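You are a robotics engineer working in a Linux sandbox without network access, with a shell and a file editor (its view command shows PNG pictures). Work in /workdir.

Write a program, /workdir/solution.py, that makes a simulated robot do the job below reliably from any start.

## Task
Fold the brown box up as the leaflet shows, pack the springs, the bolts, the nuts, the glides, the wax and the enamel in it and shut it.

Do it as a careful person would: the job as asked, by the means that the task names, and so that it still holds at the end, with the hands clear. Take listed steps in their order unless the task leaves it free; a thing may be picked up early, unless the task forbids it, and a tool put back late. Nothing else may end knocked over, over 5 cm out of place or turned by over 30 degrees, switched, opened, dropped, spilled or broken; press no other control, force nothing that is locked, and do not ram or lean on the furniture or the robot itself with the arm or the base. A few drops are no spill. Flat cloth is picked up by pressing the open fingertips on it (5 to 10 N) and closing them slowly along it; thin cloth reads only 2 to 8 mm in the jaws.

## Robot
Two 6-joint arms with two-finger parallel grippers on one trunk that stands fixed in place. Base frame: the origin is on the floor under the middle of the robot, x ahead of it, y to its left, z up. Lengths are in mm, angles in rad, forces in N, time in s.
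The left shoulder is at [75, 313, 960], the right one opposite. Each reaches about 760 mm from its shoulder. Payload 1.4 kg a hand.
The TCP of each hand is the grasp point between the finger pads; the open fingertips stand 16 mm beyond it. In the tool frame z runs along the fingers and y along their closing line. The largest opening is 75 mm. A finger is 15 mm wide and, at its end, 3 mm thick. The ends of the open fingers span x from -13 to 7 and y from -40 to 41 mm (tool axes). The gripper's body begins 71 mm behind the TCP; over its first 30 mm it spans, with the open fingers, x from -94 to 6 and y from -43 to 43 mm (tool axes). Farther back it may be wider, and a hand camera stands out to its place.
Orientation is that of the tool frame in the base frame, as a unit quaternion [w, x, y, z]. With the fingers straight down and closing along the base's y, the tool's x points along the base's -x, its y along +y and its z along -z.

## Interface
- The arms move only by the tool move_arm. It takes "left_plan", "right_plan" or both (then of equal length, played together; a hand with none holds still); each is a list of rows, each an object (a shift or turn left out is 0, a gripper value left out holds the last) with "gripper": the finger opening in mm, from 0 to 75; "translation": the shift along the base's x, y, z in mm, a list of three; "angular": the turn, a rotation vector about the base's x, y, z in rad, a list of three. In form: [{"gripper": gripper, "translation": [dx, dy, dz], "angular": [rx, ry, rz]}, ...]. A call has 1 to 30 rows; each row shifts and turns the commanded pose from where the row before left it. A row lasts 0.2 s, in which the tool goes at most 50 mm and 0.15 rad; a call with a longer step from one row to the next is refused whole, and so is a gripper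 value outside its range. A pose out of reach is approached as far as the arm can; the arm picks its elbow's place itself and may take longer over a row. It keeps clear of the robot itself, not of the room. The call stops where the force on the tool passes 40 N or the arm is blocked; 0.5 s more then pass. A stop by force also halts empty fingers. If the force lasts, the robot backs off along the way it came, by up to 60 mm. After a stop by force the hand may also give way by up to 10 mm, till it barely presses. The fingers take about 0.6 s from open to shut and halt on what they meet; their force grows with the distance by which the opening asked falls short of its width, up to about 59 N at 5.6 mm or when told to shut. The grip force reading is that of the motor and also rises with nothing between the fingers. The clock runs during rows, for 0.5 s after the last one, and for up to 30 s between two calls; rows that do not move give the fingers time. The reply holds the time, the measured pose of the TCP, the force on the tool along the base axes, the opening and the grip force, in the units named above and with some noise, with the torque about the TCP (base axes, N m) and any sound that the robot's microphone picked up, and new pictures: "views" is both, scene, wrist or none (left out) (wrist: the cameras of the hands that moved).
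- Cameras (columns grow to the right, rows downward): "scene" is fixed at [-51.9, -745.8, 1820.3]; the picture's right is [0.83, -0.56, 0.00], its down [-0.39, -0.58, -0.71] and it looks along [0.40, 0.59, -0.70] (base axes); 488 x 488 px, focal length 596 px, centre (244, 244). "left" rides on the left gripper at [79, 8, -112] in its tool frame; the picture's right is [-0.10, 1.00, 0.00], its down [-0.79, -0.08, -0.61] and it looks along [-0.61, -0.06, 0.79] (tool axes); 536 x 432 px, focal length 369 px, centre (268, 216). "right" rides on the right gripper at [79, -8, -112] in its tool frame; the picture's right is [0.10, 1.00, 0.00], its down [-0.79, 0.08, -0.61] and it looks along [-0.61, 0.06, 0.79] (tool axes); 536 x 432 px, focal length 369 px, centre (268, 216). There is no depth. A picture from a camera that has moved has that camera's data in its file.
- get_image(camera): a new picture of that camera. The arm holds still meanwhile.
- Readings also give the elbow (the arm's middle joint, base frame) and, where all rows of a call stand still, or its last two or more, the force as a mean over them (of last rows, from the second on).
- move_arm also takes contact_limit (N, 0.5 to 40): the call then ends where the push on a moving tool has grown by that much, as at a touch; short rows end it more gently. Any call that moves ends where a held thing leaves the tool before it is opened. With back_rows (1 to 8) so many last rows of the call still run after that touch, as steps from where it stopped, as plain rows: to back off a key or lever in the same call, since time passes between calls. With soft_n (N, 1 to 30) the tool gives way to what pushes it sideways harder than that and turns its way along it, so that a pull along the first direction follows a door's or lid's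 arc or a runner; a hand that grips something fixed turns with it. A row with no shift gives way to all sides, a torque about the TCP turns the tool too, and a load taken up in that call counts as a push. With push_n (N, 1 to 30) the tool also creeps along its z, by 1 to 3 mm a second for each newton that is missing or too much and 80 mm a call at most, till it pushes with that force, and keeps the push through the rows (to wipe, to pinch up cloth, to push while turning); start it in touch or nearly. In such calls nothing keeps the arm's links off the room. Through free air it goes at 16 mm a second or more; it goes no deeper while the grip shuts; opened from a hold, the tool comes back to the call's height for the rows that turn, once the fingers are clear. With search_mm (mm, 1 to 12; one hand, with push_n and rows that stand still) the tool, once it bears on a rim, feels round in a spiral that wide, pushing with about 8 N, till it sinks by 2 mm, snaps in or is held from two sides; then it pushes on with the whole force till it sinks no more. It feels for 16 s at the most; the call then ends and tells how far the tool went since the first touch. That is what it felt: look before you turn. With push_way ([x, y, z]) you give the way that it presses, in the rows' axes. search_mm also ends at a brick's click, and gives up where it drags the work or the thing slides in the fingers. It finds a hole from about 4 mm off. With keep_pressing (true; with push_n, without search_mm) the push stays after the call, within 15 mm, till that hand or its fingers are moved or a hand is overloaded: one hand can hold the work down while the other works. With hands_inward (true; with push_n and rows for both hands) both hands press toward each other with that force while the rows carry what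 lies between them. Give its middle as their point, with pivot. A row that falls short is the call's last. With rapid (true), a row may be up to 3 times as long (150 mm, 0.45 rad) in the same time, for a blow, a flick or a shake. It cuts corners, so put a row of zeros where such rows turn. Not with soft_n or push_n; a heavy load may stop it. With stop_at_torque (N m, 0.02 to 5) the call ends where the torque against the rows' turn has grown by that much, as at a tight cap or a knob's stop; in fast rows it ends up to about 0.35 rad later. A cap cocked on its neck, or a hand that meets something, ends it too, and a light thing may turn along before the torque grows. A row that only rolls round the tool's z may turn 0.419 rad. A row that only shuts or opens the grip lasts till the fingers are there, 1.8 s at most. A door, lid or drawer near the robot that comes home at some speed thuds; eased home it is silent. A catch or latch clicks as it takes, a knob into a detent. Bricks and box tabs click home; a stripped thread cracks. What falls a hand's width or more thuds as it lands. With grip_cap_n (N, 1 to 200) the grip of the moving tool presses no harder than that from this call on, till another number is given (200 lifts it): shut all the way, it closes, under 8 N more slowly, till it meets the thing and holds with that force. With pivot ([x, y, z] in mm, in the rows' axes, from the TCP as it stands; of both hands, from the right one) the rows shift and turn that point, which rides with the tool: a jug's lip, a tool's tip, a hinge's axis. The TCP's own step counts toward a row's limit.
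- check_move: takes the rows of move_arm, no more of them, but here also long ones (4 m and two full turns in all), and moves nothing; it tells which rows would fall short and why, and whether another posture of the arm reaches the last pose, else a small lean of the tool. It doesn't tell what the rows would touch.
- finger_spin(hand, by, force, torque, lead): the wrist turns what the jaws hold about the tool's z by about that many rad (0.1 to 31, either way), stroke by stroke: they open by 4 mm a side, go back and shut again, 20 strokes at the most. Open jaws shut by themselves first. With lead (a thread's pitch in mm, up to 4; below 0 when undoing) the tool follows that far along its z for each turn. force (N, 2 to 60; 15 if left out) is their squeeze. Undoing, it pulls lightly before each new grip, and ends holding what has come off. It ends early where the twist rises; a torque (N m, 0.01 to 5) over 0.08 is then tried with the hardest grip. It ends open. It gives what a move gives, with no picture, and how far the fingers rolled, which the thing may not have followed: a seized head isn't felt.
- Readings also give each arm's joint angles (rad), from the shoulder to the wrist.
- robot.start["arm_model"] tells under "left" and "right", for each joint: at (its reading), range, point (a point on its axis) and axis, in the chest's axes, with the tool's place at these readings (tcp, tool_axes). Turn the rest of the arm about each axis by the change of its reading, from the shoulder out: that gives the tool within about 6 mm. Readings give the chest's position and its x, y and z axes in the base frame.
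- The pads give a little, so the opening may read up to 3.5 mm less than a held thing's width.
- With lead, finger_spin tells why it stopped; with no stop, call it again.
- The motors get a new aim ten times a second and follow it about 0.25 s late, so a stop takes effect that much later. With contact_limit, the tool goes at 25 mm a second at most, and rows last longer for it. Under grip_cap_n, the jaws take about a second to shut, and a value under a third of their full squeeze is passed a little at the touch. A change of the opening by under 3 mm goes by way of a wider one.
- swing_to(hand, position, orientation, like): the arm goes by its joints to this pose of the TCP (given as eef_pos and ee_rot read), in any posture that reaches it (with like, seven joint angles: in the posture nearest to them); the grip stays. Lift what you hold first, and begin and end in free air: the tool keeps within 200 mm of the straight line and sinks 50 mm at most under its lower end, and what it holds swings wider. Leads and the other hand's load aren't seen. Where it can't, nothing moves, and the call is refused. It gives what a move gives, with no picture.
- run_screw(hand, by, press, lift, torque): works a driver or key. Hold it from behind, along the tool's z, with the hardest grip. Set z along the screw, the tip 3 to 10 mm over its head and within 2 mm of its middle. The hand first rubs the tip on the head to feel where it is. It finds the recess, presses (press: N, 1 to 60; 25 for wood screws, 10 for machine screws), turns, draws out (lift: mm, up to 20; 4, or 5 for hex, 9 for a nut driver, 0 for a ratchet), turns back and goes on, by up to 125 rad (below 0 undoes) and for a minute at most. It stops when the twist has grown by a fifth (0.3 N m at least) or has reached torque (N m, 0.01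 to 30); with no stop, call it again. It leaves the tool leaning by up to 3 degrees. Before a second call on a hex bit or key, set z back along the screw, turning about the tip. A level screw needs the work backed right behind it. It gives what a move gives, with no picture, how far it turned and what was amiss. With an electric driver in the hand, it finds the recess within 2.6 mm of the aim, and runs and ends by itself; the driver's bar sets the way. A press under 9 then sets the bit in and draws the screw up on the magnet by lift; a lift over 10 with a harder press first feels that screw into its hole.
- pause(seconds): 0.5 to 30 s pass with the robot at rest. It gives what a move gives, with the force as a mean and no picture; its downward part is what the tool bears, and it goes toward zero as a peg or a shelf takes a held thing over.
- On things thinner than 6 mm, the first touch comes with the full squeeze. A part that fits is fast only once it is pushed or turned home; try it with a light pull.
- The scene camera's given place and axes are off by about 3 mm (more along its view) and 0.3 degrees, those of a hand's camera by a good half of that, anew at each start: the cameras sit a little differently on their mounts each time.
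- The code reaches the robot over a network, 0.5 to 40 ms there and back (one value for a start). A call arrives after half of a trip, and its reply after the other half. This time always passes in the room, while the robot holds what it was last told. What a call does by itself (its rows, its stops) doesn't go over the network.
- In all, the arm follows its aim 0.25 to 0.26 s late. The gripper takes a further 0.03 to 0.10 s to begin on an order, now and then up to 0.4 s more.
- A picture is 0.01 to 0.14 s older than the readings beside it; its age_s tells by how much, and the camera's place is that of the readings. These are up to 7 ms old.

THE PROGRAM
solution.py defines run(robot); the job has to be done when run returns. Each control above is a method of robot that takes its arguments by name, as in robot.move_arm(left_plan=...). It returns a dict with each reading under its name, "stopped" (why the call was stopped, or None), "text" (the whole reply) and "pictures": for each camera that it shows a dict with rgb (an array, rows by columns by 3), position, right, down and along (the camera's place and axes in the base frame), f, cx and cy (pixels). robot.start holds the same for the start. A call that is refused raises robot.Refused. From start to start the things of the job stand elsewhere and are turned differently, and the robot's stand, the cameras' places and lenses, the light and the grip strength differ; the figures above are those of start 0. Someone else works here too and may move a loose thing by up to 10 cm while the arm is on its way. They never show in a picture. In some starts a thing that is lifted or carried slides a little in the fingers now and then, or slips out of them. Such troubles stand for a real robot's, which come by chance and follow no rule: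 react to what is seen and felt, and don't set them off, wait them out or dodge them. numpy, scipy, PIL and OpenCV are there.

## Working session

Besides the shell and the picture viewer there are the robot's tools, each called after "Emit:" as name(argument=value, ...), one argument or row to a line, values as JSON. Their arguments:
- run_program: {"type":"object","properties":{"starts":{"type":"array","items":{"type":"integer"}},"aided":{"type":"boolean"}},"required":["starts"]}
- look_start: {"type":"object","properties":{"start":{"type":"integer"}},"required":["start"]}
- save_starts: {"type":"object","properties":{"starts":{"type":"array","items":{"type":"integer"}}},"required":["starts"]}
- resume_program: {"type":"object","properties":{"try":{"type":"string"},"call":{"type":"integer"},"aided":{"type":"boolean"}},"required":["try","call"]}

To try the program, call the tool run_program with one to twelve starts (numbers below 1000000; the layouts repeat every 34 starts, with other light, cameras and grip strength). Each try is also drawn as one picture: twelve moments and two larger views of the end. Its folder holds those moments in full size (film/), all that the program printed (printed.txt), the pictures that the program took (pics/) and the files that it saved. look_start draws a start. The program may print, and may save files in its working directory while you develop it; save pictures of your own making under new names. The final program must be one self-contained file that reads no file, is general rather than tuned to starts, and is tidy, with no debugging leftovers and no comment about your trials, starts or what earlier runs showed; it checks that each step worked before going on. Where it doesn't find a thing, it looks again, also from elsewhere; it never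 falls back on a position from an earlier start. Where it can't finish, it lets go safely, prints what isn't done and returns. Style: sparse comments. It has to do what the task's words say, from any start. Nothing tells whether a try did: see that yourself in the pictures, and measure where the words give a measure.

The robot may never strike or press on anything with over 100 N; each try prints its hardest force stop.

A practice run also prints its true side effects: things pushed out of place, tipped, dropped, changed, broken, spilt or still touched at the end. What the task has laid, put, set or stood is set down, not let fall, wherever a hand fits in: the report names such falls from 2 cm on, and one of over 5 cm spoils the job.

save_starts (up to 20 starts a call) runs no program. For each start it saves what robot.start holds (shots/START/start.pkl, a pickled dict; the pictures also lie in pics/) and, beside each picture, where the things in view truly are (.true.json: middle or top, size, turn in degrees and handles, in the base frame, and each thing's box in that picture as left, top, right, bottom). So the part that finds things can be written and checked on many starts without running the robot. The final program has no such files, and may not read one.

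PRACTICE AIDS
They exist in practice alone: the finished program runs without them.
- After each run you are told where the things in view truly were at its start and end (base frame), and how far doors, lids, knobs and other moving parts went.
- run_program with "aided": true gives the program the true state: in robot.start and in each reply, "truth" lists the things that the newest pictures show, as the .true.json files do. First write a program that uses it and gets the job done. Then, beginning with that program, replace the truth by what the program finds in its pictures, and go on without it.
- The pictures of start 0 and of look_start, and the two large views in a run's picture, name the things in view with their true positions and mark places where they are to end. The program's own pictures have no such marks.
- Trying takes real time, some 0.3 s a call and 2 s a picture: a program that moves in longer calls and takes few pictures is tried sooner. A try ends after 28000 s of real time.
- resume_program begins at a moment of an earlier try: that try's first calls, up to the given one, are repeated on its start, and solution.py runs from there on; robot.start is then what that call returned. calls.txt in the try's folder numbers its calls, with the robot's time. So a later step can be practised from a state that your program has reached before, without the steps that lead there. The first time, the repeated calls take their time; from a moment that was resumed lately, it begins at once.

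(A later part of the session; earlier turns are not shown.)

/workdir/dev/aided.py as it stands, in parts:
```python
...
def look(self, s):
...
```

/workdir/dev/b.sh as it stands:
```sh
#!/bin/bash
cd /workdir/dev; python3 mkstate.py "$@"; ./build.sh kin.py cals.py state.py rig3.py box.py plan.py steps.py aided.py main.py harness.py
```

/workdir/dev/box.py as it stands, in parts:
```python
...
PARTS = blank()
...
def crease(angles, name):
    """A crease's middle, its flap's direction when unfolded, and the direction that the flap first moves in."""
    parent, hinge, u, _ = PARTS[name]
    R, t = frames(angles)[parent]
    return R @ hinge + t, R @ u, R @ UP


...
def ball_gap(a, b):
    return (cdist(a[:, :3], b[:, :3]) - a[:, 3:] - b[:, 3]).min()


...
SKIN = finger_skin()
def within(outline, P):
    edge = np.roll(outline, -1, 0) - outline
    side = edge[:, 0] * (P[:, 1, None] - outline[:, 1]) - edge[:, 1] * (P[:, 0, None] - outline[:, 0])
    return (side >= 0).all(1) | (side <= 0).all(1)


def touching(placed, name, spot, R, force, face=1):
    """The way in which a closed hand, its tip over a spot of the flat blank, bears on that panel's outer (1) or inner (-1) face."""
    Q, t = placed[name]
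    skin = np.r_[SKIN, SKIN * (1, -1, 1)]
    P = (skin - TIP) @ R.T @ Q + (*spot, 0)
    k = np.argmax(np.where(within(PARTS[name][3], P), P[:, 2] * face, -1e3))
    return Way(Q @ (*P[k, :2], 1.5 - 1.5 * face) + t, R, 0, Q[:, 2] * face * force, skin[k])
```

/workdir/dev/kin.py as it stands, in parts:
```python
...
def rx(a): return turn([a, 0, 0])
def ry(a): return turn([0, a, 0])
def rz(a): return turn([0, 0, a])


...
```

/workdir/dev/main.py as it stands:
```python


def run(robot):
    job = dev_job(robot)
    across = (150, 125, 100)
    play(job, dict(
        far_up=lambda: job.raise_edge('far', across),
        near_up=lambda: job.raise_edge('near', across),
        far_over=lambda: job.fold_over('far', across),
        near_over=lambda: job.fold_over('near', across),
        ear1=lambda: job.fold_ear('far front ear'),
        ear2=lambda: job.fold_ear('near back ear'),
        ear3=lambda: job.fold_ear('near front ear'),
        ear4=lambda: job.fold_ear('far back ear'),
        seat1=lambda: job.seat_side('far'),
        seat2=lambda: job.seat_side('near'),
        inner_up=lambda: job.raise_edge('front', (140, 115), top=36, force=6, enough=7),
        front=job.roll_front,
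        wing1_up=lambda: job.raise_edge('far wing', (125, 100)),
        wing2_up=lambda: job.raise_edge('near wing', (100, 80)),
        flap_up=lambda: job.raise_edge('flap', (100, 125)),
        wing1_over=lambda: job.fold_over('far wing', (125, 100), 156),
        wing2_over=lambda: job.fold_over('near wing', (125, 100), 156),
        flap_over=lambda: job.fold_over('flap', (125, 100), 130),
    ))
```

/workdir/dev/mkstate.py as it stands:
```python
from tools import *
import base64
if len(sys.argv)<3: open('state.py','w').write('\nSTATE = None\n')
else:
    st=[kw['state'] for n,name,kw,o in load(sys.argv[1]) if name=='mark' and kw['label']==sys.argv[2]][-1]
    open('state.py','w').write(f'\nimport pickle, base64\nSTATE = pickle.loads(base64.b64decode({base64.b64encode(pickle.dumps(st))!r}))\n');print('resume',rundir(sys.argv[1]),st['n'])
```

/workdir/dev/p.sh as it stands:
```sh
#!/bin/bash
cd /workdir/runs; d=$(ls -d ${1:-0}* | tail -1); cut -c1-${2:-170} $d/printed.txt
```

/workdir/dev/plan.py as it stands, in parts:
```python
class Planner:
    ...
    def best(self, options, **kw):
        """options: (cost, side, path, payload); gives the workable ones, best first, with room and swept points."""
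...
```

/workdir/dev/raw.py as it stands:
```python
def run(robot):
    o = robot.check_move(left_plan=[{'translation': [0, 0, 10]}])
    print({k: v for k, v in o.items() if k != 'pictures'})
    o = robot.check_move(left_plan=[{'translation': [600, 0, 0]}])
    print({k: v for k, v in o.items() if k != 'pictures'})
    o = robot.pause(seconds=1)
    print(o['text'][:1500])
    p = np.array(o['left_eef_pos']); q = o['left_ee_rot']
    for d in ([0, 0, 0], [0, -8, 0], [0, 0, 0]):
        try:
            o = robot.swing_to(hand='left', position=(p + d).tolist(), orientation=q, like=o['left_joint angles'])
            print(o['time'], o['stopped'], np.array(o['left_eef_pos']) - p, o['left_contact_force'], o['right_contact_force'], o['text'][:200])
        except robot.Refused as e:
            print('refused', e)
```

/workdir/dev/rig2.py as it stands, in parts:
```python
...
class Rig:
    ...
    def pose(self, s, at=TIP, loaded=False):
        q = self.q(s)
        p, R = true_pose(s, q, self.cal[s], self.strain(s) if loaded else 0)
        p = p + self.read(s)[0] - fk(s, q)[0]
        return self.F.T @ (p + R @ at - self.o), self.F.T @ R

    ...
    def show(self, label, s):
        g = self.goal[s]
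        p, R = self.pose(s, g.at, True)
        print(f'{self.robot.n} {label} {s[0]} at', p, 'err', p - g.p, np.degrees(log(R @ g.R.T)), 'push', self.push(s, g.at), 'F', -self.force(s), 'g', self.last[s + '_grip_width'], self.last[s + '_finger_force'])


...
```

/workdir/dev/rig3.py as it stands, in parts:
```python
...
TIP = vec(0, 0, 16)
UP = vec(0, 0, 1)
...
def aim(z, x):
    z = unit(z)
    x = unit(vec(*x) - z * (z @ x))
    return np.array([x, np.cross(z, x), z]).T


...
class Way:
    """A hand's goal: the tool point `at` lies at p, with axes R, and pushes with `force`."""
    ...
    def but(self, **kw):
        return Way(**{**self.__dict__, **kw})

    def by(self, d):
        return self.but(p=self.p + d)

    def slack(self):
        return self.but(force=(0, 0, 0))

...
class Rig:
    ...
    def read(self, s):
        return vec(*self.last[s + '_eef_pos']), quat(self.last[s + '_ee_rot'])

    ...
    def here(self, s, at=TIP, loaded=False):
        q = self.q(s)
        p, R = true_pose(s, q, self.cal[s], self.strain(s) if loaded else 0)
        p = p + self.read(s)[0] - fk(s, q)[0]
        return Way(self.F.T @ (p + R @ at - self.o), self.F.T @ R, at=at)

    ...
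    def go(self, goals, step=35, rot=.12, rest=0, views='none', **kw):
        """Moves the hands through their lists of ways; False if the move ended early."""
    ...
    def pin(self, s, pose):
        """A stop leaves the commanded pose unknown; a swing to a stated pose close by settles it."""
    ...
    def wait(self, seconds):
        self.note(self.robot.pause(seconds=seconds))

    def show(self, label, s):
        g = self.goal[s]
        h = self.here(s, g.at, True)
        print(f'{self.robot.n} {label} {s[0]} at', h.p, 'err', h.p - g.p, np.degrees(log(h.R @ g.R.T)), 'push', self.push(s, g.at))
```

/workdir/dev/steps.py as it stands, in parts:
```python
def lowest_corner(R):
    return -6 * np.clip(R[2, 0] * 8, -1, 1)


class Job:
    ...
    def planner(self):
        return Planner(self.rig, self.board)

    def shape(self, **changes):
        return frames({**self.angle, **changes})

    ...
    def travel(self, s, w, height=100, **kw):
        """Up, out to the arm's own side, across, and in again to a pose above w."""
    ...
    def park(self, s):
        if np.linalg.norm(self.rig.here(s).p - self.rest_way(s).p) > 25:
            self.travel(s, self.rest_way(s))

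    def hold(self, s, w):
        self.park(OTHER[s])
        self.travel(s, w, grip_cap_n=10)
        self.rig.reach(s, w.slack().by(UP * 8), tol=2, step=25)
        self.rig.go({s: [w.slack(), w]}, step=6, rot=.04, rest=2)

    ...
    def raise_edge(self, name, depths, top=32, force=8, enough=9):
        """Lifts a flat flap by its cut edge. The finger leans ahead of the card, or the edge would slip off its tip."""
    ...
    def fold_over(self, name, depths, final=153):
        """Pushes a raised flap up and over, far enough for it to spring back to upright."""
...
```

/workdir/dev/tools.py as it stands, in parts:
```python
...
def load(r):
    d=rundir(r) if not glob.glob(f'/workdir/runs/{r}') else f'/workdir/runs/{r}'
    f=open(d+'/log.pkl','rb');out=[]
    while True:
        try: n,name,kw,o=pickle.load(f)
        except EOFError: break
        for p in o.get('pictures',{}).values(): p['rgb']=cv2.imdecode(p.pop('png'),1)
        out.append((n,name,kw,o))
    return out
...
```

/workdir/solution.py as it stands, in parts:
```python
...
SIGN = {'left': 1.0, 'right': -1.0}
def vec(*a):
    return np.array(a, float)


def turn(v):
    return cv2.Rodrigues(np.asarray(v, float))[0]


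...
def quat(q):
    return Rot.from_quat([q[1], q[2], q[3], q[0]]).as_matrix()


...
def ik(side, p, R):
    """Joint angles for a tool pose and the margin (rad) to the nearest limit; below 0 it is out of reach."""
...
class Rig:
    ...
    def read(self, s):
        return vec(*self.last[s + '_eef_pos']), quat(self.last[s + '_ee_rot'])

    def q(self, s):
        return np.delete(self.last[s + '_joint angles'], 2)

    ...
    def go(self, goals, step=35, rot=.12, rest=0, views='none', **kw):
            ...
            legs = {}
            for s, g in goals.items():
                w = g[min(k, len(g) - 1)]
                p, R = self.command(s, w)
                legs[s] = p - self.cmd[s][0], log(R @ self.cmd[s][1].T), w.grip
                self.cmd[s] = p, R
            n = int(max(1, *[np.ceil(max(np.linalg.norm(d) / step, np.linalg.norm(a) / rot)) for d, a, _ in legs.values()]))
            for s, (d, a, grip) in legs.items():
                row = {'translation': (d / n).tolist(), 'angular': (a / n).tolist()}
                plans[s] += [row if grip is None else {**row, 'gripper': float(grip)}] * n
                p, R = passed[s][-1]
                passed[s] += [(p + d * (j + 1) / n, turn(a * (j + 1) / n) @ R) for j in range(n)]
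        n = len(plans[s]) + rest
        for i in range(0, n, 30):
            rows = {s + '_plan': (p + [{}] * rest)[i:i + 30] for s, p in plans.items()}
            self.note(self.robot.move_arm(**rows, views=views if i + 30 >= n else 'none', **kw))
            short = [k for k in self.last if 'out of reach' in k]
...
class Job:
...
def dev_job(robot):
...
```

```bash
cd /workdir/dev; python3 - <<'EOF'
s=open('box.py').read()
a=s.index("def touching")
s=s[:a]+'''def touching(placed, name, spot, R, force, face=1, grip=0):
    """The way in which a hand, a fingertip over a spot of the flat blank, bears on that panel's outer (1) or inner (-1) face."""
    Q, t = placed[name]
    skin, tip = np.r_[SKIN, SKIN * (1, -1, 1)], TIP
    if grip:
        finger = np.sign(R[2, 1])
        skin, tip = (SKIN + (0, grip / 2, 0)) * (1, finger, 1), TIP + (0, finger * grip / 2, 0)
    P = (skin - tip) @ R.T @ Q + (*spot, 0)
    k = np.argmax(np.where(within(PARTS[name][3], P), P[:, 2] * face, -1e3))
    return Way(Q @ (*P[k, :2], 1.5 - 1.5 * face) + t, R, grip, Q[:, 2] * face * force, skin[k])
'''
open('box.py','w').write(s)
s=open('steps.py').read()
s+='''
    def on_front_wall(self):
        """The left hand's press on the top of the front wall, leaning out of the lid's way."""
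        def options():
            for place in (0, -35, 35):
                for facing in (1, -1):
                    for lean in (0, -12, 12, -24, 24):
                        R0 = ry(np.radians(lean)) @ aim(-UP, (facing, 0, 0))
                        w = Way((place, 92.5, 56.6), rx(np.radians(-25)) @ R0, 0, (0, -4, -20), (lowest_corner(R0), np.sign(R0[1, 1]) * 3, 16))
                        tuck = Way((place, 80, 62), rx(np.radians(-10)) @ R0, 0)
                        yield abs(lean) / 6 + abs(place) / 20, 'left', [(w, {}), (tuck, {})], (w, R0)
        _, room, _, _, cloud, (w, R0) = self.planner.best(options())[0]
        print('front hold', room, w.p, w.R[:, 2] * 57, w.R[:, 0])
        return w, R0, cloud

    def best_beside(self, options, cloud, **kw):
        rated = [(min(room, (ball_gap(cloud, points) - 12) / 1.5) - cost, payload) for _, room, cost, _, points, payload in self.planner.best(options, **kw)]
        print('beside', max(r[0] for r in rated))
        return max(rated, key=lambda r: r[0])[1]

    def lift_lid(self, top=62):
        """Lifts the lid by its flap, far enough for it to stay off the board."""
        rig, s = self.rig, 'right'
        held, _, cloud = self.on_front_wall()

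        def options():
            for place in (0, -35, 35):
                for facing in (1, -1):
                    for lean in (0, -12, 12, -24, 24):
                        def way(deg, grip=0, place=place, R=ry(np.radians(lean)) @ aim((0, 1, 0), (facing, 0, 0)) @ np.eye(3), lean=lean, facing=facing):
                            Q, t = self.shape(back=deg, lid=0)['flap']
                            return Way(Q @ (place, -354, 1.5) + t, Q @ rz(np.radians(lean)) @ aim((0, 1, 0), (facing, 0, 0)), grip)
                        yield abs(lean) / 6 + abs(place) / 20, s, [(way(deg), {}) for deg in (0, top / 2, top)], way
        way = self.best_beside(options(), cloud)
        start = self.angle['back']
        self.hold('left', held)
        self.travel(s, way(start, 30), grip_cap_n=8)
        self.look(s)
        w = way(start, 30)
        rig.reach(s, w.by(-w.R[:, 2] * 35), step=20, tol=2)
        rig.reach(s, w, step=10, tol=2); rig.show('pre', s)
        rig.go({s: way(start)}, rest=7); print('grip', rig.last[s + '_grip_width'])
        for a in (0, 1):
            rig.go({s: [way(deg) for deg in np.linspace(top / 2 * a, top / 2 * (a + 1), 7)[1:]]}, step=12, rot=.06, rest=2); rig.show('lift', s)
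            self.look(s)
        rig.wait(8)
        rig.go({s: [way(deg) for deg in np.linspace(top, top * .55, 5)[1:]]}, step=15, rot=.08, rest=1)
        w = way(top * .55, 40)
        rig.go({s: w}, rest=3)
        rig.go({s: w.by(-w.R[:, 2] * 60)}, step=20)
        self.look(s)

    def shut_lid(self):
        """Pushes the lid up and over with one finger, the other backing the box, while the left hand tucks the flap in."""
        rig, s = self.rig, 'right'
        held, R0, cloud = self.on_front_wall()
        start = self.angle['back'] + self.angle['lid'] - 10

        def shape_at(deg):
            return self.shape(back=min(deg, 90), lid=max(deg - 90, 0))

        def options():
            for place in (0, -20, 20):
                for facing in (1, -1):
                    for lean in (0, -12, 12, -24, 24):
                        def way(deg, f=1, x=held.p[0] + place, R0=ry(np.radians(lean)) @ aim(-UP, (facing, 0, 0))):
                            reach = np.interp(deg, (120, 155), (163, 60))
                            R = rx(np.radians(np.interp(deg, (158, 180), (37, 22)))) @ R0
                            return touching(shape_at(deg), 'lid', (x, -149.7 - reach), R, f * 200 / (reach + 53 * (deg < 90)), grip=72)
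                        yield abs(lean) / 6 + abs(place) / 10, s, [(way(deg), {}) for deg in (start, 90, 120, 160, 180)], way
        way = self.best_beside(options(), cloud)
        if np.linalg.norm(rig.here('left', held.at).p - held.p) > 8:
            self.hold('left', held)
        first = way(start, 0)
        self.travel(s, first.by((0, -40, 0)), height=max(first.p[2], rig.here(s).p[2]) + 20, grip_cap_n=60)
        rig.go({s: [first.by((0, -40, 0)), first]}, step=20, rest=2); rig.show('pre', s)
        for a, b in ((start, 60), (60, 95), (95, 130), (130, 145), (145, 156)):
            rig.go({s: [way(deg) for deg in np.linspace(a, b, 7)[1:]]}, step=15, rest=2); rig.show(f'{b}', s)
            self.look(s)
        self.lid_way, self.lid_hold = way, (held, R0)

    def tuck(self):
        rig, s = self.rig, 'right'
        way, (held, R0) = self.lid_way, self.lid_hold

        def finger(deg, f, out=0):
            hinge = crease({**self.angle, 'back': 90, 'lid': deg - 90}, 'flap')[0]
            return Way((held.p[0], hinge[1] + 1.5 + out, hinge[2] - 26), rx(np.radians(-10)) @ R0, 0, (0, -f, 0), (lowest_corner(R0), -np.sign(R0[1, 1]) * 3, 16))

        def both(deg, f, out=0):
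            w = way(deg)
            return {'left': finger(deg, f, out), s: w.but(force=w.force + (0, f, 0))}
        rig.go({'left': [held.slack(), held.slack().by((0, 25, 8)), finger(161, 0, 38)]}, step=8, rest=1)
        rig.go(both(161, 0, 38), step=3, rest=3); rig.show('161', s); self.look('left')
        rig.go(both(161, 1, 18), step=5, rest=1)
        rig.go(both(161, 7), step=4, rest=4); rig.show('in', s); rig.show('in', 'left'); self.look('left')
        for deg in (165, 168.5):
            rig.go(both(deg, 7), step=2, rest=3); rig.show('in', s); rig.show('in', 'left'); self.look('left')
        rig.go(both(169, 0, 25), step=6, rest=2); self.look('left')
        w = way(180, 2.5)
        rig.go({s: [way(175, 2), w]}, step=2, rest=3); rig.show('shut', s); self.look('left')
        press = Way((held.p[0], 70, 56.1), R0, 0, (0, 0, -3))
        rig.go({'left': [finger(169, 0, 25).by(UP * 25), press.slack().by(UP * 25), press]}, step=5, rest=3); rig.show('press', 'left'); self.look('left')
        rig.wait(20)
        rig.go({s: [w.slack(), w.slack().by((0, -15, 15)), w.slack().by((0, -60, 80))]}, step=8); self.look('left')
        rig.go({'left': [press.slack().by(UP * 20), press.slack().by(UP * 150)]}, step=8); self.look('left')
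        rig.wait(10); self.look('left')
'''
open('steps.py','w').write(s)
m=open('main.py').read()
m=m.replace("""(125, 100), 130),
""","""(125, 100), 130),
        lift=job.lift_lid,
        shut=lambda: (job.shut_lid(), job.tuck(), job.__dict__.pop('lid_way'), job.__dict__.pop('lid_hold')),
""")
open('main.py','w').write(m)
EOF
./b.sh 047 flap_over; cat dry.py d1.py
```

```text
resume /workdir/runs/047_start1 418
# plans only: python3 dry.py X Y
import sys,time,pickle
src=open('/workdir/solution.py').read();exec(src)
np.set_printoptions(precision=1,suppress=True,linewidth=200)
class Stop(Exception): pass
class R0:
    start=pickle.load(open('/workdir/shots/1/start.pkl','rb'));n=0
def mk(x,y):
    job=Job(R0());job.board=job.rig.o=vec(x,y,751);job.rig.cal={s:vec(*CALS[1][s]) for s in SIGN}
    def hold(*a,**k): raise Stop
    job.hold=hold
    return job
def attempt(f,*a,**k):
    t=time.time()
    try: f(*a,**k)
    except Stop: pass
    except Trouble as e: print('TROUBLE',a,e)
    if time.time()-t>5: print('   slow',round(time.time()-t,1))
exec(open('dry.py').read())
for x,y in ((410,52),):
    print(x,y);job=mk(x,y);job.angle.update({k:88 for k in PARTS if k.endswith('ear') or k in('near','far')})
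    attempt(job.raise_edge,'inner',(200,175),top=48);job.angle.update(top=11,inner=11)
    attempt(job.roll_front)
```

```bash
cd /workdir/dev; cat > mock.py <<'EOF'
import sys,time,pickle
exec(open('/workdir/solution.py').read())
np.set_printoptions(precision=1,suppress=True,linewidth=200)
class Mock:
    class Refused(Exception): pass
    def __init__(self,start):
        self.start={k:v for k,v in start.items()};self.n=0;self.t=0;self.truth={}
        self.pose={s:(vec(*start[s+'_eef_pos']),quat(start[s+'_ee_rot'])) for s in SIGN};self.grip={s:start[s+'_grip_width'] for s in SIGN}
        self.trail=[]
    def reply(self):
        self.n+=1;o={'stopped':None,'time':self.t,'pictures':{},'text':''}
        for s in SIGN:
            p,R=self.pose[s];q,m=ik(s,p,R)
            if m<0: print('   MOCK out of reach',s,p,round(m,2))
            o.update({s+'_eef_pos':p.tolist(),s+'_ee_rot':np.roll(Rot.from_matrix(R).as_quat(),1).tolist(),s+'_joint angles':np.insert(q,2,0).tolist(),s+'_grip_width':self.grip[s],s+'_contact_force':[0,0,0],s+'_finger_force':0})
        return o
    def move_arm(self,left_plan=None,right_plan=None,**kw):
        for s,plan in (('left',left_plan),('right',right_plan)):
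            for r in plan or []:
                p,R=self.pose[s];d=vec(*r.get('translation',(0,0,0)));a=vec(*r.get('angular',(0,0,0)))
                assert np.linalg.norm(d)<=50 and np.linalg.norm(a)<=.15 and len(plan)<=30 and 0<=r.get('gripper',0)<=75,(r,len(plan))
                self.pose[s]=p+d,turn(a)@R;self.grip[s]=r.get('gripper',self.grip[s])
                q,m=ik(s,*self.pose[s])
                if m<0: print('   MOCK row out of reach',s,self.pose[s][0],round(m,2))
                self.trail.append((self.n,s,*self.pose[s],self.grip[s]))
        if left_plan and right_plan: assert len(left_plan)==len(right_plan)
        self.t+=.2*len(left_plan or right_plan)+.5
        return self.reply()
    def pause(self,seconds): self.t+=seconds;return self.reply()
    def swing_to(self,hand,position,orientation,like=None): self.pose[hand]=vec(*position),quat(orientation);return self.reply()
    def mark(self,*a,**k): pass
EOF
cat > d2.py <<'EOF'
exec(open('mock.py').read())
from tools import load
L=load('047');last=[o for n,name,kw,o in L if name!='mark'][-1]
r=Mock(last);job=dev_job(r);Job.look=lambda self,s:None
t=time.time();job.lift_lid();print(r.n,r.t,time.time()-t);job.angle.update(back=30,lid=2)
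job.shut_lid();job.tuck();print(r.n,r.t,time.time()-t)
EOF
python3 d2.py | cut -c1-140
```

```text
front hold 15 [ 0.  92.5 56.6] [  0.  -24.1 -51.7] [-1.  0.  0.]Traceback (most recent call last):
  File "/workdir/dev/d2.py", line 5, in <module>
    t=time.time();job.lift_lid();print(r.n,r.t,time.time()-t);job.angle.update(back=30,lid=2)
                  ~~~~~~~~~~~~^^
  File "<string>", line 887, in lift_lid
  File "<string>", line 871, in best_beside
ValueError: max() iterable argument is empty
```

```bash
cd /workdir/dev; python3 - <<'EOF'
s=open('steps.py').read()
a=s.index("        def options():\n            for place in (0, -35, 35):\n                for facing in (1, -1):\n                    for lean in (0, -12, 12, -24, 24):\n                        def way(deg, grip=0")
b=s.index("        way = self.best_beside(options(), cloud)\n        start = self.angle['back']\n")
s=s[:a]+'''        def options():
            for facing in (1, -1):
                for lean in (0, -8, 8):
                    for tilt in (0, 10, 20):
                        def way(deg, grip=0, R0=ry(np.radians(lean + self.angle['near wing'] - 90)) @ aim(-UP, (0, facing, 0)), tilt=tilt):
                            Q, t = self.shape(back=deg, lid=0)['near wing']
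                            return Way(Q @ (-128, -262, 1.5) + t, rx(-np.radians(tilt * deg / top)) @ R0, grip, at=(0, 0, 8))
                        yield abs(lean) / 3, s, [(way(deg), self.shape(back=deg, lid=0)) for deg in (0, top / 2, top)], way
'''+s[b:].replace("way = self.best_beside(options(), cloud)","way = self.best_beside(options(), cloud, skip=['near wing'], clear_of_tip=20)",1)
s=s.replace("Lifts the lid by its flap","Lifts the lid by a wing").replace("def lift_lid(self, top=62)","def lift_lid(self, top=60)")
open('steps.py','w').write(s)
EOF
./b.sh 047 flap_over;python3 d2.py | cut -c1-140
```

```text
resume /workdir/runs/047_start1 418
front hold 15 [ 0.  92.5 56.6] [  0.  -24.1 -51.7] [-1.  0.  0.]
beside 15.0
11 pre r at [ -93.8 -263.3   32.5] err [ 0.7 -1.3  0.4] [-0.6 -0.3  0.2] push [-0.3  0.3 -0.8]
grip 0.0
13 lift r at [ -99.  -224.3  112.2] err [-4.5  0.1  1.2] [ 0.3 -0.  -0.8] push [ 0.1 -0.8 -2.1]
14 lift r at [ -99.9 -153.6  158.3] err [-5.4 -1.1 -1.9] [-0.2  0.5 -0.8] push [0.5 0.3 2.6]
18 41.699999999999996 0.824404239654541
front hold 15 [ 0.  92.5 56.6] [  0.  -24.1 -51.7] [-1.  0.  0.]
beside 15.0
  REACH right [ -32.2 -439.6  198.8] [-22.   35.5  65.6  90.6  67.8 -25.6] -0.05
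  REACH right [   0.  -374.5  198.8] [-16.4  42.1  59.5  93.1  55.4 -21.8] -0.09
   MOCK row out of reach right [ 376.4 -403.   964.6] -0.01
   MOCK row out of reach right [ 389.7 -383.   964.4] -0.05
   MOCK row out of reach right [ 405.2 -351.9  963.6] -0.07
   MOCK row out of reach right [ 420.8 -320.7  962.9] -0.09
   MOCK out of reach right [ 420.8 -320.7  962.9] -0.09
   MOCK row out of reach right [ 420.9 -321.1  944.7] -0.02
26 pre r at [  33.1 -314.3   88.6] err [-0.9  1.3  0.2] [-0.2  0.1 -0.7] push [-1.1 -1.2  1.3]
27 60 r at [  21.5 -212.1  209.5] err [-2.5  3.2  5.4] [ 0.7  0.8 -0.7] push [ 0.1 -0.3  0.1]
28 95 r at [  8.  -81.  218.2] err [ 2.   2.7 -1. ] [-0.2 -0.1 -0.7] push [-0.4 -1.8  2.3]
29 130 r at [  5.5  -9.7 153.5] err [-0.5  0.3 -6.6] [-1.1  0.3 -0.8] push [-0.2 -2.5  3. ]
30 145 r at [  4.  -26.2 100.2] err [-2. -2. -7.] [-0.8  0.   0. ] push [-0.1 -0.7  0.8]
31 156 r at [  3.6 -46.6  70.1] err [ -2.4  -4.2 -10.3] [-1.8 -0.1 -0.1] push [-0.1 -0.8  0.8]
33 161 r at [  4.1 -45.   65.1] err [ -1.9  -4.7 -10.5] [-3.   0.5 -1. ] push [ 0.4 -1.2  2.6]
35 in r at [  6.5 -24.9  81.8] err [ 0.5 15.4  6.2] [ 2.9 -0.4  0. ] push [ 0.1 -1.8  1.3]
35 in l at [ 0.7 48.5 88.9] err [  0.7 -29.3   0.8] [-8.   1.   1.6] push [0.6 3.1 4.7]
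36 in r at [  5.9 -25.5  74.7] err [-0.1 13.5  3.1] [ 2.  -0.1 -0.4] push [ 0.4 -1.2  2.5]
36 in l at [ 3.6 53.8 74. ] err [  3.6 -27.6  -1.9] [-8.2  0.   0.8] push [-0.   3.4  5.9]
37 in r at [  6.3 -23.9  71.2] err [ 0.3 14.2  3.2] [ 2.2 -0.1 -0.4] push [ 0.3 -1.2  2.5]
37 in l at [ 3.6 56.4 63.3] err [  3.6 -27.6  -1.8] [-8.3  0.   0.8] push [-0.   3.4  5.9]
39 shut r at [  2.5 -54.7  35.4] err [ -3.5 -18.1 -20.7] [-6.6  0.2 -1. ] push [ 0.4 -0.6  3.1]
40 press l at [-0.8 72.1 43.9] err [ -0.8   2.1 -12.2] [-0.1  0.1  1.1] push [ 0.4  1.2 12. ]
44 137.89999999999998 2.004887104034424
```

```bash
cd /workdir/dev; python3 - <<'EOF'
s=open('steps.py').read()
s=s.replace("""        self.travel(s, first.by((0, -40, 0)), height=max(first.p[2], rig.here(s).p[2]) + 20, grip_cap_n=60)
        rig.go({s: [first.by((0, -40, 0)), first]}, step=20, rest=2); rig.show('pre', s)""","""        self.park(s)
        self.travel(s, first.by((0, -70, 0)), height=80, grip_cap_n=60)
        rig.go({s: [first.by((0, -70, 0)), first]}, step=20, rest=2); rig.show('pre', s)""")
s=s.replace("rig.go({s: w.by(-w.R[:, 2] * 60)}, step=20)","rig.go({s: w.by(UP * 100)}, step=20)")
s=s.replace("start = self.angle['back'] + self.angle['lid'] - 10","start = max(20, self.angle['back'] + self.angle['lid'] - 10)")
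open('steps.py','w').write(s)
EOF
./b.sh 047 flap_over;python3 d2.py | cut -c1-140 | grep -E "MOCK|REACH|Trou|pre"
```

```text
resume /workdir/runs/047_start1 418
11 pre r at [ -93.8 -263.3   32.5] err [ 0.7 -1.3  0.4] [-0.6 -0.3  0.2] push [-0.3  0.3 -0.8]
26 pre r at [  33.1 -314.3   88.6] err [-0.9  1.3  0.2] [-0.2  0.1 -0.7] push [-1.1 -1.2  1.3]
40 press l at [-0.8 72.1 43.9] err [ -0.8   2.1 -12.2] [-0.1  0.1  1.1] push [ 0.4  1.2 12. ]
```

Emit:
resume_program(
  try="047_start1",
  call=418,
  aided=true,
)

```text
start 1: the program ran to its end; ended at 1298 s after 56 calls; force stops 1, the hardest at 48 N; side effects: none; picture: runs/048_start1/film.png
truly, at the start (base frame, mm): brown box middle [410.0, 52.0, 752.0], turned -180.0 degrees; springs middle [481.0, 409.0, 758.0], turned 53.0 degrees; brown box inside top [410.0, 50.0, 754.0], turned -180.0 degrees; bolts middle [496.0, 303.0, 761.0], turned -168.0 degrees; nuts middle [306.0, 376.0, 760.0], turned -105.0 degrees; glides middle [439.0, -501.0, 750.0], turned 39.0 degrees; wax middle [327.0, -497.0, 749.0], turned 58.0 degrees; enamel middle [229.0, -350.0, 756.0], turned 42.0 degrees; brown box right side middle [282.0, 52.0, 752.0], turned to 0.0 degrees (shut 90.0, open 0.0); brown box right front ear middle [282.0, 174.0, 752.0], turned to -0.0 degrees (shut 90.0, open 0.0); brown box right back ear middle [282.0, -71.0, 752.0], turned to 0.0 degrees (shut 90.0, open 0.0); brown box front wall middle [410.0, 175.0, 752.0], turned to -0.0 degrees (shut 90.0, open 0.0); brown box lid flap middle [410.0, -303.0, 752.0], turned to 0.0 degrees (shut 90.0, open 0.0); brown box wall top middle [410.0, 205.0, 752.0], turned to 0.0 degrees (shut 90.0, open 0.0); brown box inner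 wall middle [410.0, 234.0, 752.0], turned to 0.0 degrees (shut 90.0, open 0.0); packing board middle [410.0, -30.0, 745.0], turned -90.0 degrees
truly, at the end (base frame, mm): brown box middle [413.0, 57.0, 752.0], turned -180.0 degrees; springs middle [481.0, 410.0, 758.0], turned 53.0 degrees; brown box inside top [413.0, 55.0, 754.0], turned -180.0 degrees; bolts middle [496.0, 303.0, 761.0], turned -168.0 degrees; nuts middle [306.0, 376.0, 760.0], turned -105.0 degrees; glides middle [439.0, -501.0, 750.0], turned 39.0 degrees; enamel middle [229.0, -350.0, 756.0], turned 42.0 degrees; brown box back wall middle [413.0, -67.0, 752.0], turned to 0.0 degrees (shut 90.0, open 0.0); brown box left back ear middle [486.0, -38.0, 779.0], turned to 87.1 degrees (shut 90.0, open 0.0); brown box right back ear middle [342.0, -38.0, 778.0], turned to 88.7 degrees (shut 90.0, open 0.0); packing board middle [410.0, -29.0, 745.0], turned -90.0 degrees; brown box lid middle [414.0, -185.0, 752.0], turned to -0.0 degrees (shut 90.0, open 0.0); brown box wall top middle [413.0, 150.0, 806.0], turned to 86.8 degrees (shut 90.0, open 0.0); brown box left lid wing middle [509.0, -188.0, 773.0], turned to 96.2 degrees (shut 90.0, open 0.0); brown box inner wall middle [413.0, 146.0, 780.0], turned to 92.4 degrees (shut 90.0, open 0.0); brown box front wall middle [413.0, 153.0, 779.0], turned to 89.5 degrees (shut 90.0, open 0.0)
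truly, parts that move: brown box right side turns from 90 (shut) to 0 (open) degrees: 0 at the start, 0 to 160.2 on the way, 91.2 at the end; brown box right front ear turns from 90 (shut) to 0 (open) degrees: -0 at the start, -76.2 to 148.5 on the way, 89.6 at the end; brown box right back ear turns from 90 (shut) to 0 (open) degrees: 0 at the start, -76.2 to 149.4 on the way, 88.7 at the end; brown box front wall turns from 90 (shut) to 0 (open) degrees: -0 at the start, -0 to 90.6 on the way, 89.5 at the end; brown box lid flap turns from 90 (shut) to 0 (open) degrees: 0 at the start, 0 to 127.9 on the way, 73.9 at the end; brown box wall top turns from 90 (shut) to 0 (open) degrees: 0 at the start, -1.4 to 97.6 on the way, 86.8 at the end; brown box inner wall turns from 90 (shut) to 0 (open) degrees: 0 at the start, -1 to 109.7 on the way, 92.4 at the end; brown box right lid wing turns from 90 (shut) to 0 (open) degrees: 0 at the start, -0.1 to 11.8 on the way, 0 at the end
at [-127.5 -239.6   85.2] err [ 0.5 -0.   0.5] [ 0.2 -0.  -0.1] push [ 0.  -0.1 -0.7]
431 look [413.0, 58.0, 753.0] -180.0 0 {'front': 89.5, 'near wing': 0.0, 'far front ear': 89.6}
432 lift r at [-128.6 -180.5  144.5] err [-0.6 -1.2 -0.3] [-0.1  0.1  0.3] push [0.1 0.3 1. ]
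433 look [413.0, 58.0, 753.0] -180.0 0 {}
438 look [413.0, 57.0, 753.0] -180.0 0 {}
== checkpoint lift 438
front hold 15 [ 0.  92.5 56.6] [  0.  -24.1 -51.7] [-1.  0.  0.]
beside 15.0
441 pre r at [  32.9 -317.8   79.3] err [-1.1 -0.  -1.1] [-0.2 -0.   0.3] push [ 0.2 -0.2  0.4]
442 60 r at [  23.7 -214.8  207.5] err [-0.3  0.5  3.4] [ 0.6  0.3 -0.2] push [ 0.1  2.1 -1.5]
443 look [413.0, 57.0, 752.0] -180.0 0 {}
444 95 r at [  6.3 -80.5 221.9] err [0.3 3.2 2.8] [0.8 0.1 0.1] push [ 0.1 -0.1 -0.2]
445 look [413.0, 57.0, 752.0] -180.0 0 {}
446 130 r at [  4.4  -9.  159.1] err [-1.6  1.  -1.1] [ 0.1 -0.  -0.1] push [-0.1 -0.8  0.3]
447 look [413.0, 57.0, 752.0] -180.0 0 {}
448 145 r at [  3.1 -25.7 104.4] err [-2.9 -1.5 -2.8] [-0.4  0.1 -0.2] push [-0.2  0.1 -0.6]
449 look [413.0, 57.0, 752.0] -180.0 0 {}
450 156 r at [  3.3 -46.8  74.1] err [-2.7 -4.4 -6.2] [-1.1  0.2 -0.4] push [-0.4  1.1 -1.8]
451 look [413.0, 57.0, 752.0] -180.0 0 {}
453 161 r at [  3.9 -44.6  68.9] err [-2.1 -4.2 -6.6] [-1.8 -0.2 -0.2] push [-0.1 -0.  -0.1]
454 look [413.0, 57.0, 752.0] -180.0 0 {}
456 in r at [  7.9 -27.1  83.1] err [ 1.9 13.2  7.6] [ 2.7 -0.9  0.5] push [ 0.3  1.1 -0.4]
456 in l at [ 1.4 50.8 94.9] err [  1.4 -26.9   6.8] [-6.5  0.1  0.7] push [ 0.5 -0.3 -0.1]
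457 look [413.0, 57.0, 752.0] -180.0 0 {}
458 in r at [  8.8 -24.7  81.2] err [ 2.8 14.4  9.7] [ 3.7 -0.9  0.5] push [-0.2  1.7 -1.9]
458 in l at [ 3.5 54.  82. ] err [  3.5 -27.5   6.1] [-6.7 -0.5  0.8] push [0.  0.2 0.7]
459 look [413.0, 57.0, 752.0] -180.0 0 {}
460 in r at [  9.6 -21.8  77.8] err [ 3.6 16.3  9.7] [ 4.  -0.9  0.4] push [-0.1  1.  -1.7]
460 in l at [ 3.2 56.6 70.8] err [  3.2 -27.4   5.7] [-6.6 -0.4  0.8] push [-0.   0.5  1.3]
461 look [413.0, 57.0, 752.0] -180.0 0 {}
463 look [413.0, 57.0, 752.0] -180.0 0 {}
464 shut r at [  3.2 -53.3  40.6] err [ -2.8 -16.7 -15.5] [-5.  -0.2 -0.5] push [-0.2  0.6 -1.8]
465 look [413.0, 57.0, 752.0] -180.0 0 {}
466 press l at [-1.1 71.5 53.5] err [-1.1  1.5 -2.6] [ 0.8 -0.1 -0.3] push [-0.1 -0.2  0.7]
467 look [413.0, 57.0, 752.0] -180.0 0 {}
470 look [413.0, 57.0, 752.0] -180.0 0 {}
472 look [413.0, 57.0, 752.0] -180.0 0 {}
474 look [413.0, 57.0, 752.0] -180.0 0 {}
== checkpoint shut 474
```

```bash
cd /workdir/dev; ./p.sh 048 170 | head -30
```

```text
front hold 15 [ 0.  92.5 56.6] [  0.  -24.1 -51.7] [-1.  0.  0.]
beside 15.0
423 look [414.0, 59.0, 752.0] -180.0 0 {'front': 90.5, 'top': 86.6, 'inner': 92.6, 'flap': 74.0, 'near': 91.2, 'near wing': 1.0, 'far front ear': 90.9, 'far back ear': 87
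  STOP stopped in row 3 (right hand): the force on the tool passed its limit  []
428 pre r at [-132.9 -265.1   11.9] err [-4.9 -3.1 10.1] [-1.5  1.  -0.1] push [ 0.4  3.8 23.1]
grip 0.1
430 lift r at [-127.5 -239.6   85.2] err [ 0.5 -0.   0.5] [ 0.2 -0.  -0.1] push [ 0.  -0.1 -0.7]
431 look [413.0, 58.0, 753.0] -180.0 0 {'front': 89.5, 'near wing': 0.0, 'far front ear': 89.6}
432 lift r at [-128.6 -180.5  144.5] err [-0.6 -1.2 -0.3] [-0.1  0.1  0.3] push [0.1 0.3 1. ]
433 look [413.0, 58.0, 753.0] -180.0 0 {}
438 look [413.0, 57.0, 753.0] -180.0 0 {}
== checkpoint lift 438
front hold 15 [ 0.  92.5 56.6] [  0.  -24.1 -51.7] [-1.  0.  0.]
beside 15.0
441 pre r at [  32.9 -317.8   79.3] err [-1.1 -0.  -1.1] [-0.2 -0.   0.3] push [ 0.2 -0.2  0.4]
442 60 r at [  23.7 -214.8  207.5] err [-0.3  0.5  3.4] [ 0.6  0.3 -0.2] push [ 0.1  2.1 -1.5]
443 look [413.0, 57.0, 752.0] -180.0 0 {}
444 95 r at [  6.3 -80.5 221.9] err [0.3 3.2 2.8] [0.8 0.1 0.1] push [ 0.1 -0.1 -0.2]
445 look [413.0, 57.0, 752.0] -180.0 0 {}
446 130 r at [  4.4  -9.  159.1] err [-1.6  1.  -1.1] [ 0.1 -0.  -0.1] push [-0.1 -0.8  0.3]
447 look [413.0, 57.0, 752.0] -180.0 0 {}
448 145 r at [  3.1 -25.7 104.4] err [-2.9 -1.5 -2.8] [-0.4  0.1 -0.2] push [-0.2  0.1 -0.6]
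449 look [413.0, 57.0, 752.0] -180.0 0 {}
450 156 r at [  3.3 -46.8  74.1] err [-2.7 -4.4 -6.2] [-1.1  0.2 -0.4] push [-0.4  1.1 -1.8]
451 look [413.0, 57.0, 752.0] -180.0 0 {}
453 161 r at [  3.9 -44.6  68.9] err [-2.1 -4.2 -6.6] [-1.8 -0.2 -0.2] push [-0.1 -0.  -0.1]
454 look [413.0, 57.0, 752.0] -180.0 0 {}
456 in r at [  7.9 -27.1  83.1] err [ 1.9 13.2  7.6] [ 2.7 -0.9  0.5] push [ 0.3  1.1 -0.4]
456 in l at [ 1.4 50.8 94.9] err [  1.4 -26.9   6.8] [-6.5  0.1  0.7] push [ 0.5 -0.3 -0.1]
457 look [413.0, 57.0, 752.0] -180.0 0 {}
```

```bash
cd /workdir/dev; python3 - <<'EOF'
m=open('main.py').read()
m=m.replace("""        lift=job.lift_lid,
""","""        redo=lambda: redo(job),
        lift=job.lift_lid,
""")
m=m.replace("def run(robot):","""def redo(job):
    for s in SIGN: job.rig.pin(s, job.rig.read(s))
    job.park('right'); job.park('left'); job.look('right')
    if job.angle['near wing'] < 5:
        job.raise_edge('near wing', (100, 80))
        job.fold_over('near wing', (125, 100), 156)


def run(robot):""")
open('main.py','w').write(m)
EOF
./b.sh 047 flap_over
```

```text
resume /workdir/runs/047_start1 418
```

Emit:
resume_program(
  try="047_start1",
  call=418,
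  aided=true,
)

```text
start 1: the program crashed; ended at 1258 s after 37 calls; force stops 0; side effects: spares box lid is still touched; spares box right dust is still touched; picture: runs/049_start1/film.png
truly, at the start (base frame, mm): brown box middle [410.0, 52.0, 752.0], turned -180.0 degrees; springs middle [481.0, 409.0, 758.0], turned 53.0 degrees; brown box inside top [410.0, 50.0, 754.0], turned -180.0 degrees; bolts middle [496.0, 303.0, 761.0], turned -168.0 degrees; nuts middle [306.0, 376.0, 760.0], turned -105.0 degrees; glides middle [439.0, -501.0, 750.0], turned 39.0 degrees; wax middle [327.0, -497.0, 749.0], turned 58.0 degrees; enamel middle [229.0, -350.0, 756.0], turned 42.0 degrees; brown box right side middle [282.0, 52.0, 752.0], turned to 0.0 degrees (shut 90.0, open 0.0); brown box right front ear middle [282.0, 174.0, 752.0], turned to -0.0 degrees (shut 90.0, open 0.0); brown box right back ear middle [282.0, -71.0, 752.0], turned to 0.0 degrees (shut 90.0, open 0.0); brown box front wall middle [410.0, 175.0, 752.0], turned to -0.0 degrees (shut 90.0, open 0.0); brown box lid flap middle [410.0, -303.0, 752.0], turned to 0.0 degrees (shut 90.0, open 0.0); brown box wall top middle [410.0, 205.0, 752.0], turned to 0.0 degrees (shut 90.0, open 0.0); brown box inner wall middle [410.0, 234.0, 752.0], turned to 0.0 degrees (shut 90.0, open 0.0); packing board middle [410.0, -30.0, 745.0], turned -90.0 degrees
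truly, at the end (base frame, mm): brown box middle [414.0, 61.0, 753.0], turned -179.0 degrees; springs middle [481.0, 410.0, 758.0], turned 53.0 degrees; bolts middle [496.0, 303.0, 761.0], turned -168.0 degrees; nuts middle [306.0, 376.0, 760.0], turned -105.0 degrees; glides middle [439.0, -501.0, 750.0], turned 39.0 degrees; enamel middle [229.0, -350.0, 756.0], turned 42.0 degrees; brown box lid middle [418.0, -180.0, 752.0], turned to 0.1 degrees (shut 90.0, open 0.0); brown box right lid wing middle [314.0, -185.0, 772.0], turned to 71.3 degrees (shut 90.0, open 0.0); brown box left lid wing middle [513.0, -183.0, 773.0], turned to 96.2 degrees (shut 90.0, open 0.0); brown box lid flap middle [419.0, -278.0, 774.0], turned to 73.9 degrees (shut 90.0, open 0.0); brown box back wall middle [416.0, -62.0, 752.0], turned to -0.1 degrees (shut 90.0, open 0.0); packing board middle [410.0, -29.0, 745.0], turned -90.0 degrees; brown box left back ear middle [488.0, -33.0, 780.0], turned to 87.1 degrees (shut 90.0, open 0.0); brown box right back ear middle [344.0, -34.0, 778.0], turned to 88.7 degrees (shut 90.0, open 0.0); brown box right side middle [313.0, 59.0, 779.0], turned to 91.2 degrees (shut 90.0, open 0.0); brown box left side middle [516.0, 62.0, 779.0], turned to 89.0 degrees (shut 90.0, open 0.0)
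truly, parts that move: brown box right side turns from 90 (shut) to 0 (open) degrees: 0 at the start, 0 to 91.2 on the way, 91.2 at the end; brown box right front ear turns from 90 (shut) to 0 (open) degrees: -0 at the start, -0 to -0 on the way, -0 at the end; brown box right back ear turns from 90 (shut) to 0 (open) degrees: 0 at the start, 0 to 88.7 on the way, 88.7 at the end; brown box front wall turns from 90 (shut) to 0 (open) degrees: -0 at the start, -0 to 89.5 on the way, 89.5 at the end; brown box lid flap turns from 90 (shut) to 0 (open) degrees: 0 at the start, 0 to 74 on the way, 73.9 at the end; brown box wall top turns from 90 (shut) to 0 (open) degrees: 0 at the start, 0 to 86.6 on the way, 86.6 at the end; brown box inner wall turns from 90 (shut) to 0 (open) degrees: 0 at the start, 0 to 0 on the way, 0 at the end; brown box lid turns from 90 (shut) to 0 (open) degrees: 0.1 at the start, 0 to 0.1 on the way, 0.1 at the end
1.3 -0.6] [-0.4 -0.   0.1] push [ 7.   1.6 -2.1]
437 look [414.0, 61.0, 753.0] -179.0 0 {'near wing': 14.7}
over near wing right room 7.2 place 0 z [  0.   0. -57.] x [0. 1. 0.] hold [  28.  -255.     2.9] [  1.5 -41.7 -38.9] [-0.6  0.5 -0.6]
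447 look [414.0, 61.0, 753.0] -180.0 0 {}
448 pre r at [-150.9 -254.    11.9] err [-0.6  1.  -0.5] [0.1 0.2 0.3] push [ 0.2 -1.1  3.8]
450 32 extra [0. 0. 0.] lift 0.0 r at [-131.7 -252.3   24.2] err [4.7 2.7 0.2] [ 0.4 -0.5 -0. ] push [ 4.6 -1.2  2.8]
451 49 extra [-0.7 -0.4  0. ] lift 0.0 r at [-123.2 -252.4   34.9] err [4.8 2.6 0.3] [ 0.2 -0.6  0.1] push [ 3.9 -1.3  3. ]
452 66 extra [-1.4 -0.8  0. ] lift 0.0 r at [-114.1 -252.9   41.6] err [ 2.8  2.1 -0.6] [0.4 0.  0.1] push [ 3.5 -2.1  3.5]
453 83 extra [-1.8 -1.1  0. ] lift 0.0 r at [-107.9 -253.1   46.5] err [-3.8  1.9  0.2] [0.3 1.7 0.5] push [ 4.  -1.3 -1.1]
454 100 extra [-1.3 -1.4  0. ] lift 0.0 r at [-111.3 -253.5   47. ] err [-20.7   1.5   0.6] [0.7 5.3 0.9] push [ 6.1 -1.4 -5.3]
455 112 extra [ 1.8 -1.6  0. ] lift 0.0 r at [-110.1 -253.6   35.1] err [-23.3   1.4   5. ] [0.6 5.8 1. ] push [  8.4   0.6 -15.3]
Traceback (most recent call last):
  File "solution.py", line 1099, in run
    _run(_Logged(robot))
    ~~~~^^^^^^^^^^^^^^^^
  File "solution.py", line 1015, in run
    play(job, dict(
    ~~~~^^^^^^^^^^^
  File "solution.py", line 998, in play
    steps[name]()
    ~~~~~~~~~~~^^
  File "solution.py", line 1034, in <lambda>
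    redo=lambda: redo(job),
                 ~~~~^^^^^
  File "solution.py", line 1009, in redo
    job.fold_over('near wing', (125, 100), 156)
    ~~~~~~~~~~~~~^^^^^^^^^^^^^^^^^^^^^^^^^^^^^^
  File "solution.py", line 711, in fold_over
    end = self.trace(s, way, marks, held, bear=14, done=lambda: self.pressed_to(s, name) > final - 3)
  File "solution.py", line 597, in trace
    raise Trouble('the card does not give')
<run_path>.Trouble: the card does not give
```

```bash
cd /workdir/dev; ./p.sh 049 170 | grep -v extra | head -40
```

```text
422 look [414.0, 59.0, 753.0] -180.0 0 {'top': 86.6, 'flap': 74.0, 'near': 91.2, 'near wing': 1.0, 'far back ear': 87.2, 'far wing': 96.3}
raise near wing right room 6.1 place 30 z [ -5.8  11.9 -55.4] x [0.  1.  0.2] hold [ -17.  -225.     2.9] [  0.6 -41.7 -38.9] [-1.   0.1 -0.1]
427 look [414.0, 59.0, 752.0] -180.0 0 {}
429 pre r at [-150.8 -225.5    8.5] err [-1.5 -0.5 -1. ] [-0.   0.1 -0.1] push [ 0.1 -1.1  2.5]
431 push r at [-139.1 -226.5    4.2] err [ 3.2 -1.5  0.7] [-0.4 -0.  -0.2] push [ 8.6  3.  -9. ]
432 11 r at [-139.5 -226.    11.5] err [ 1.7 -1.  -0.2] [-0.2 -0.2 -0.1] push [ 7.7  1.  -1.5]
433 22 r at [-136.8 -226.6   18.3] err [ 1.8 -1.6 -1.2] [-0.5 -0.   0. ] push [ 7.8  0.7 -0.3]
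434 32 r at [-131.3 -226.3   26.2] err [ 3.4 -1.3 -0.6] [-0.4 -0.   0.1] push [ 7.   1.6 -2.1]
437 look [414.0, 61.0, 753.0] -179.0 0 {'near wing': 14.7}
over near wing right room 7.2 place 0 z [  0.   0. -57.] x [0. 1. 0.] hold [  28.  -255.     2.9] [  1.5 -41.7 -38.9] [-0.6  0.5 -0.6]
447 look [414.0, 61.0, 753.0] -180.0 0 {}
448 pre r at [-150.9 -254.    11.9] err [-0.6  1.  -0.5] [0.1 0.2 0.3] push [ 0.2 -1.1  3.8]
Traceback (most recent call last):
  File "solution.py", line 1099, in run
    _run(_Logged(robot))
    ~~~~^^^^^^^^^^^^^^^^
  File "solution.py", line 1015, in run
    play(job, dict(
    ~~~~^^^^^^^^^^^
  File "solution.py", line 998, in play
    steps[name]()
    ~~~~~~~~~~~^^
  File "solution.py", line 1034, in <lambda>
    redo=lambda: redo(job),
                 ~~~~^^^^^
  File "solution.py", line 1009, in redo
    job.fold_over('near wing', (125, 100), 156)
    ~~~~~~~~~~~~~^^^^^^^^^^^^^^^^^^^^^^^^^^^^^^
  File "solution.py", line 711, in fold_over
```

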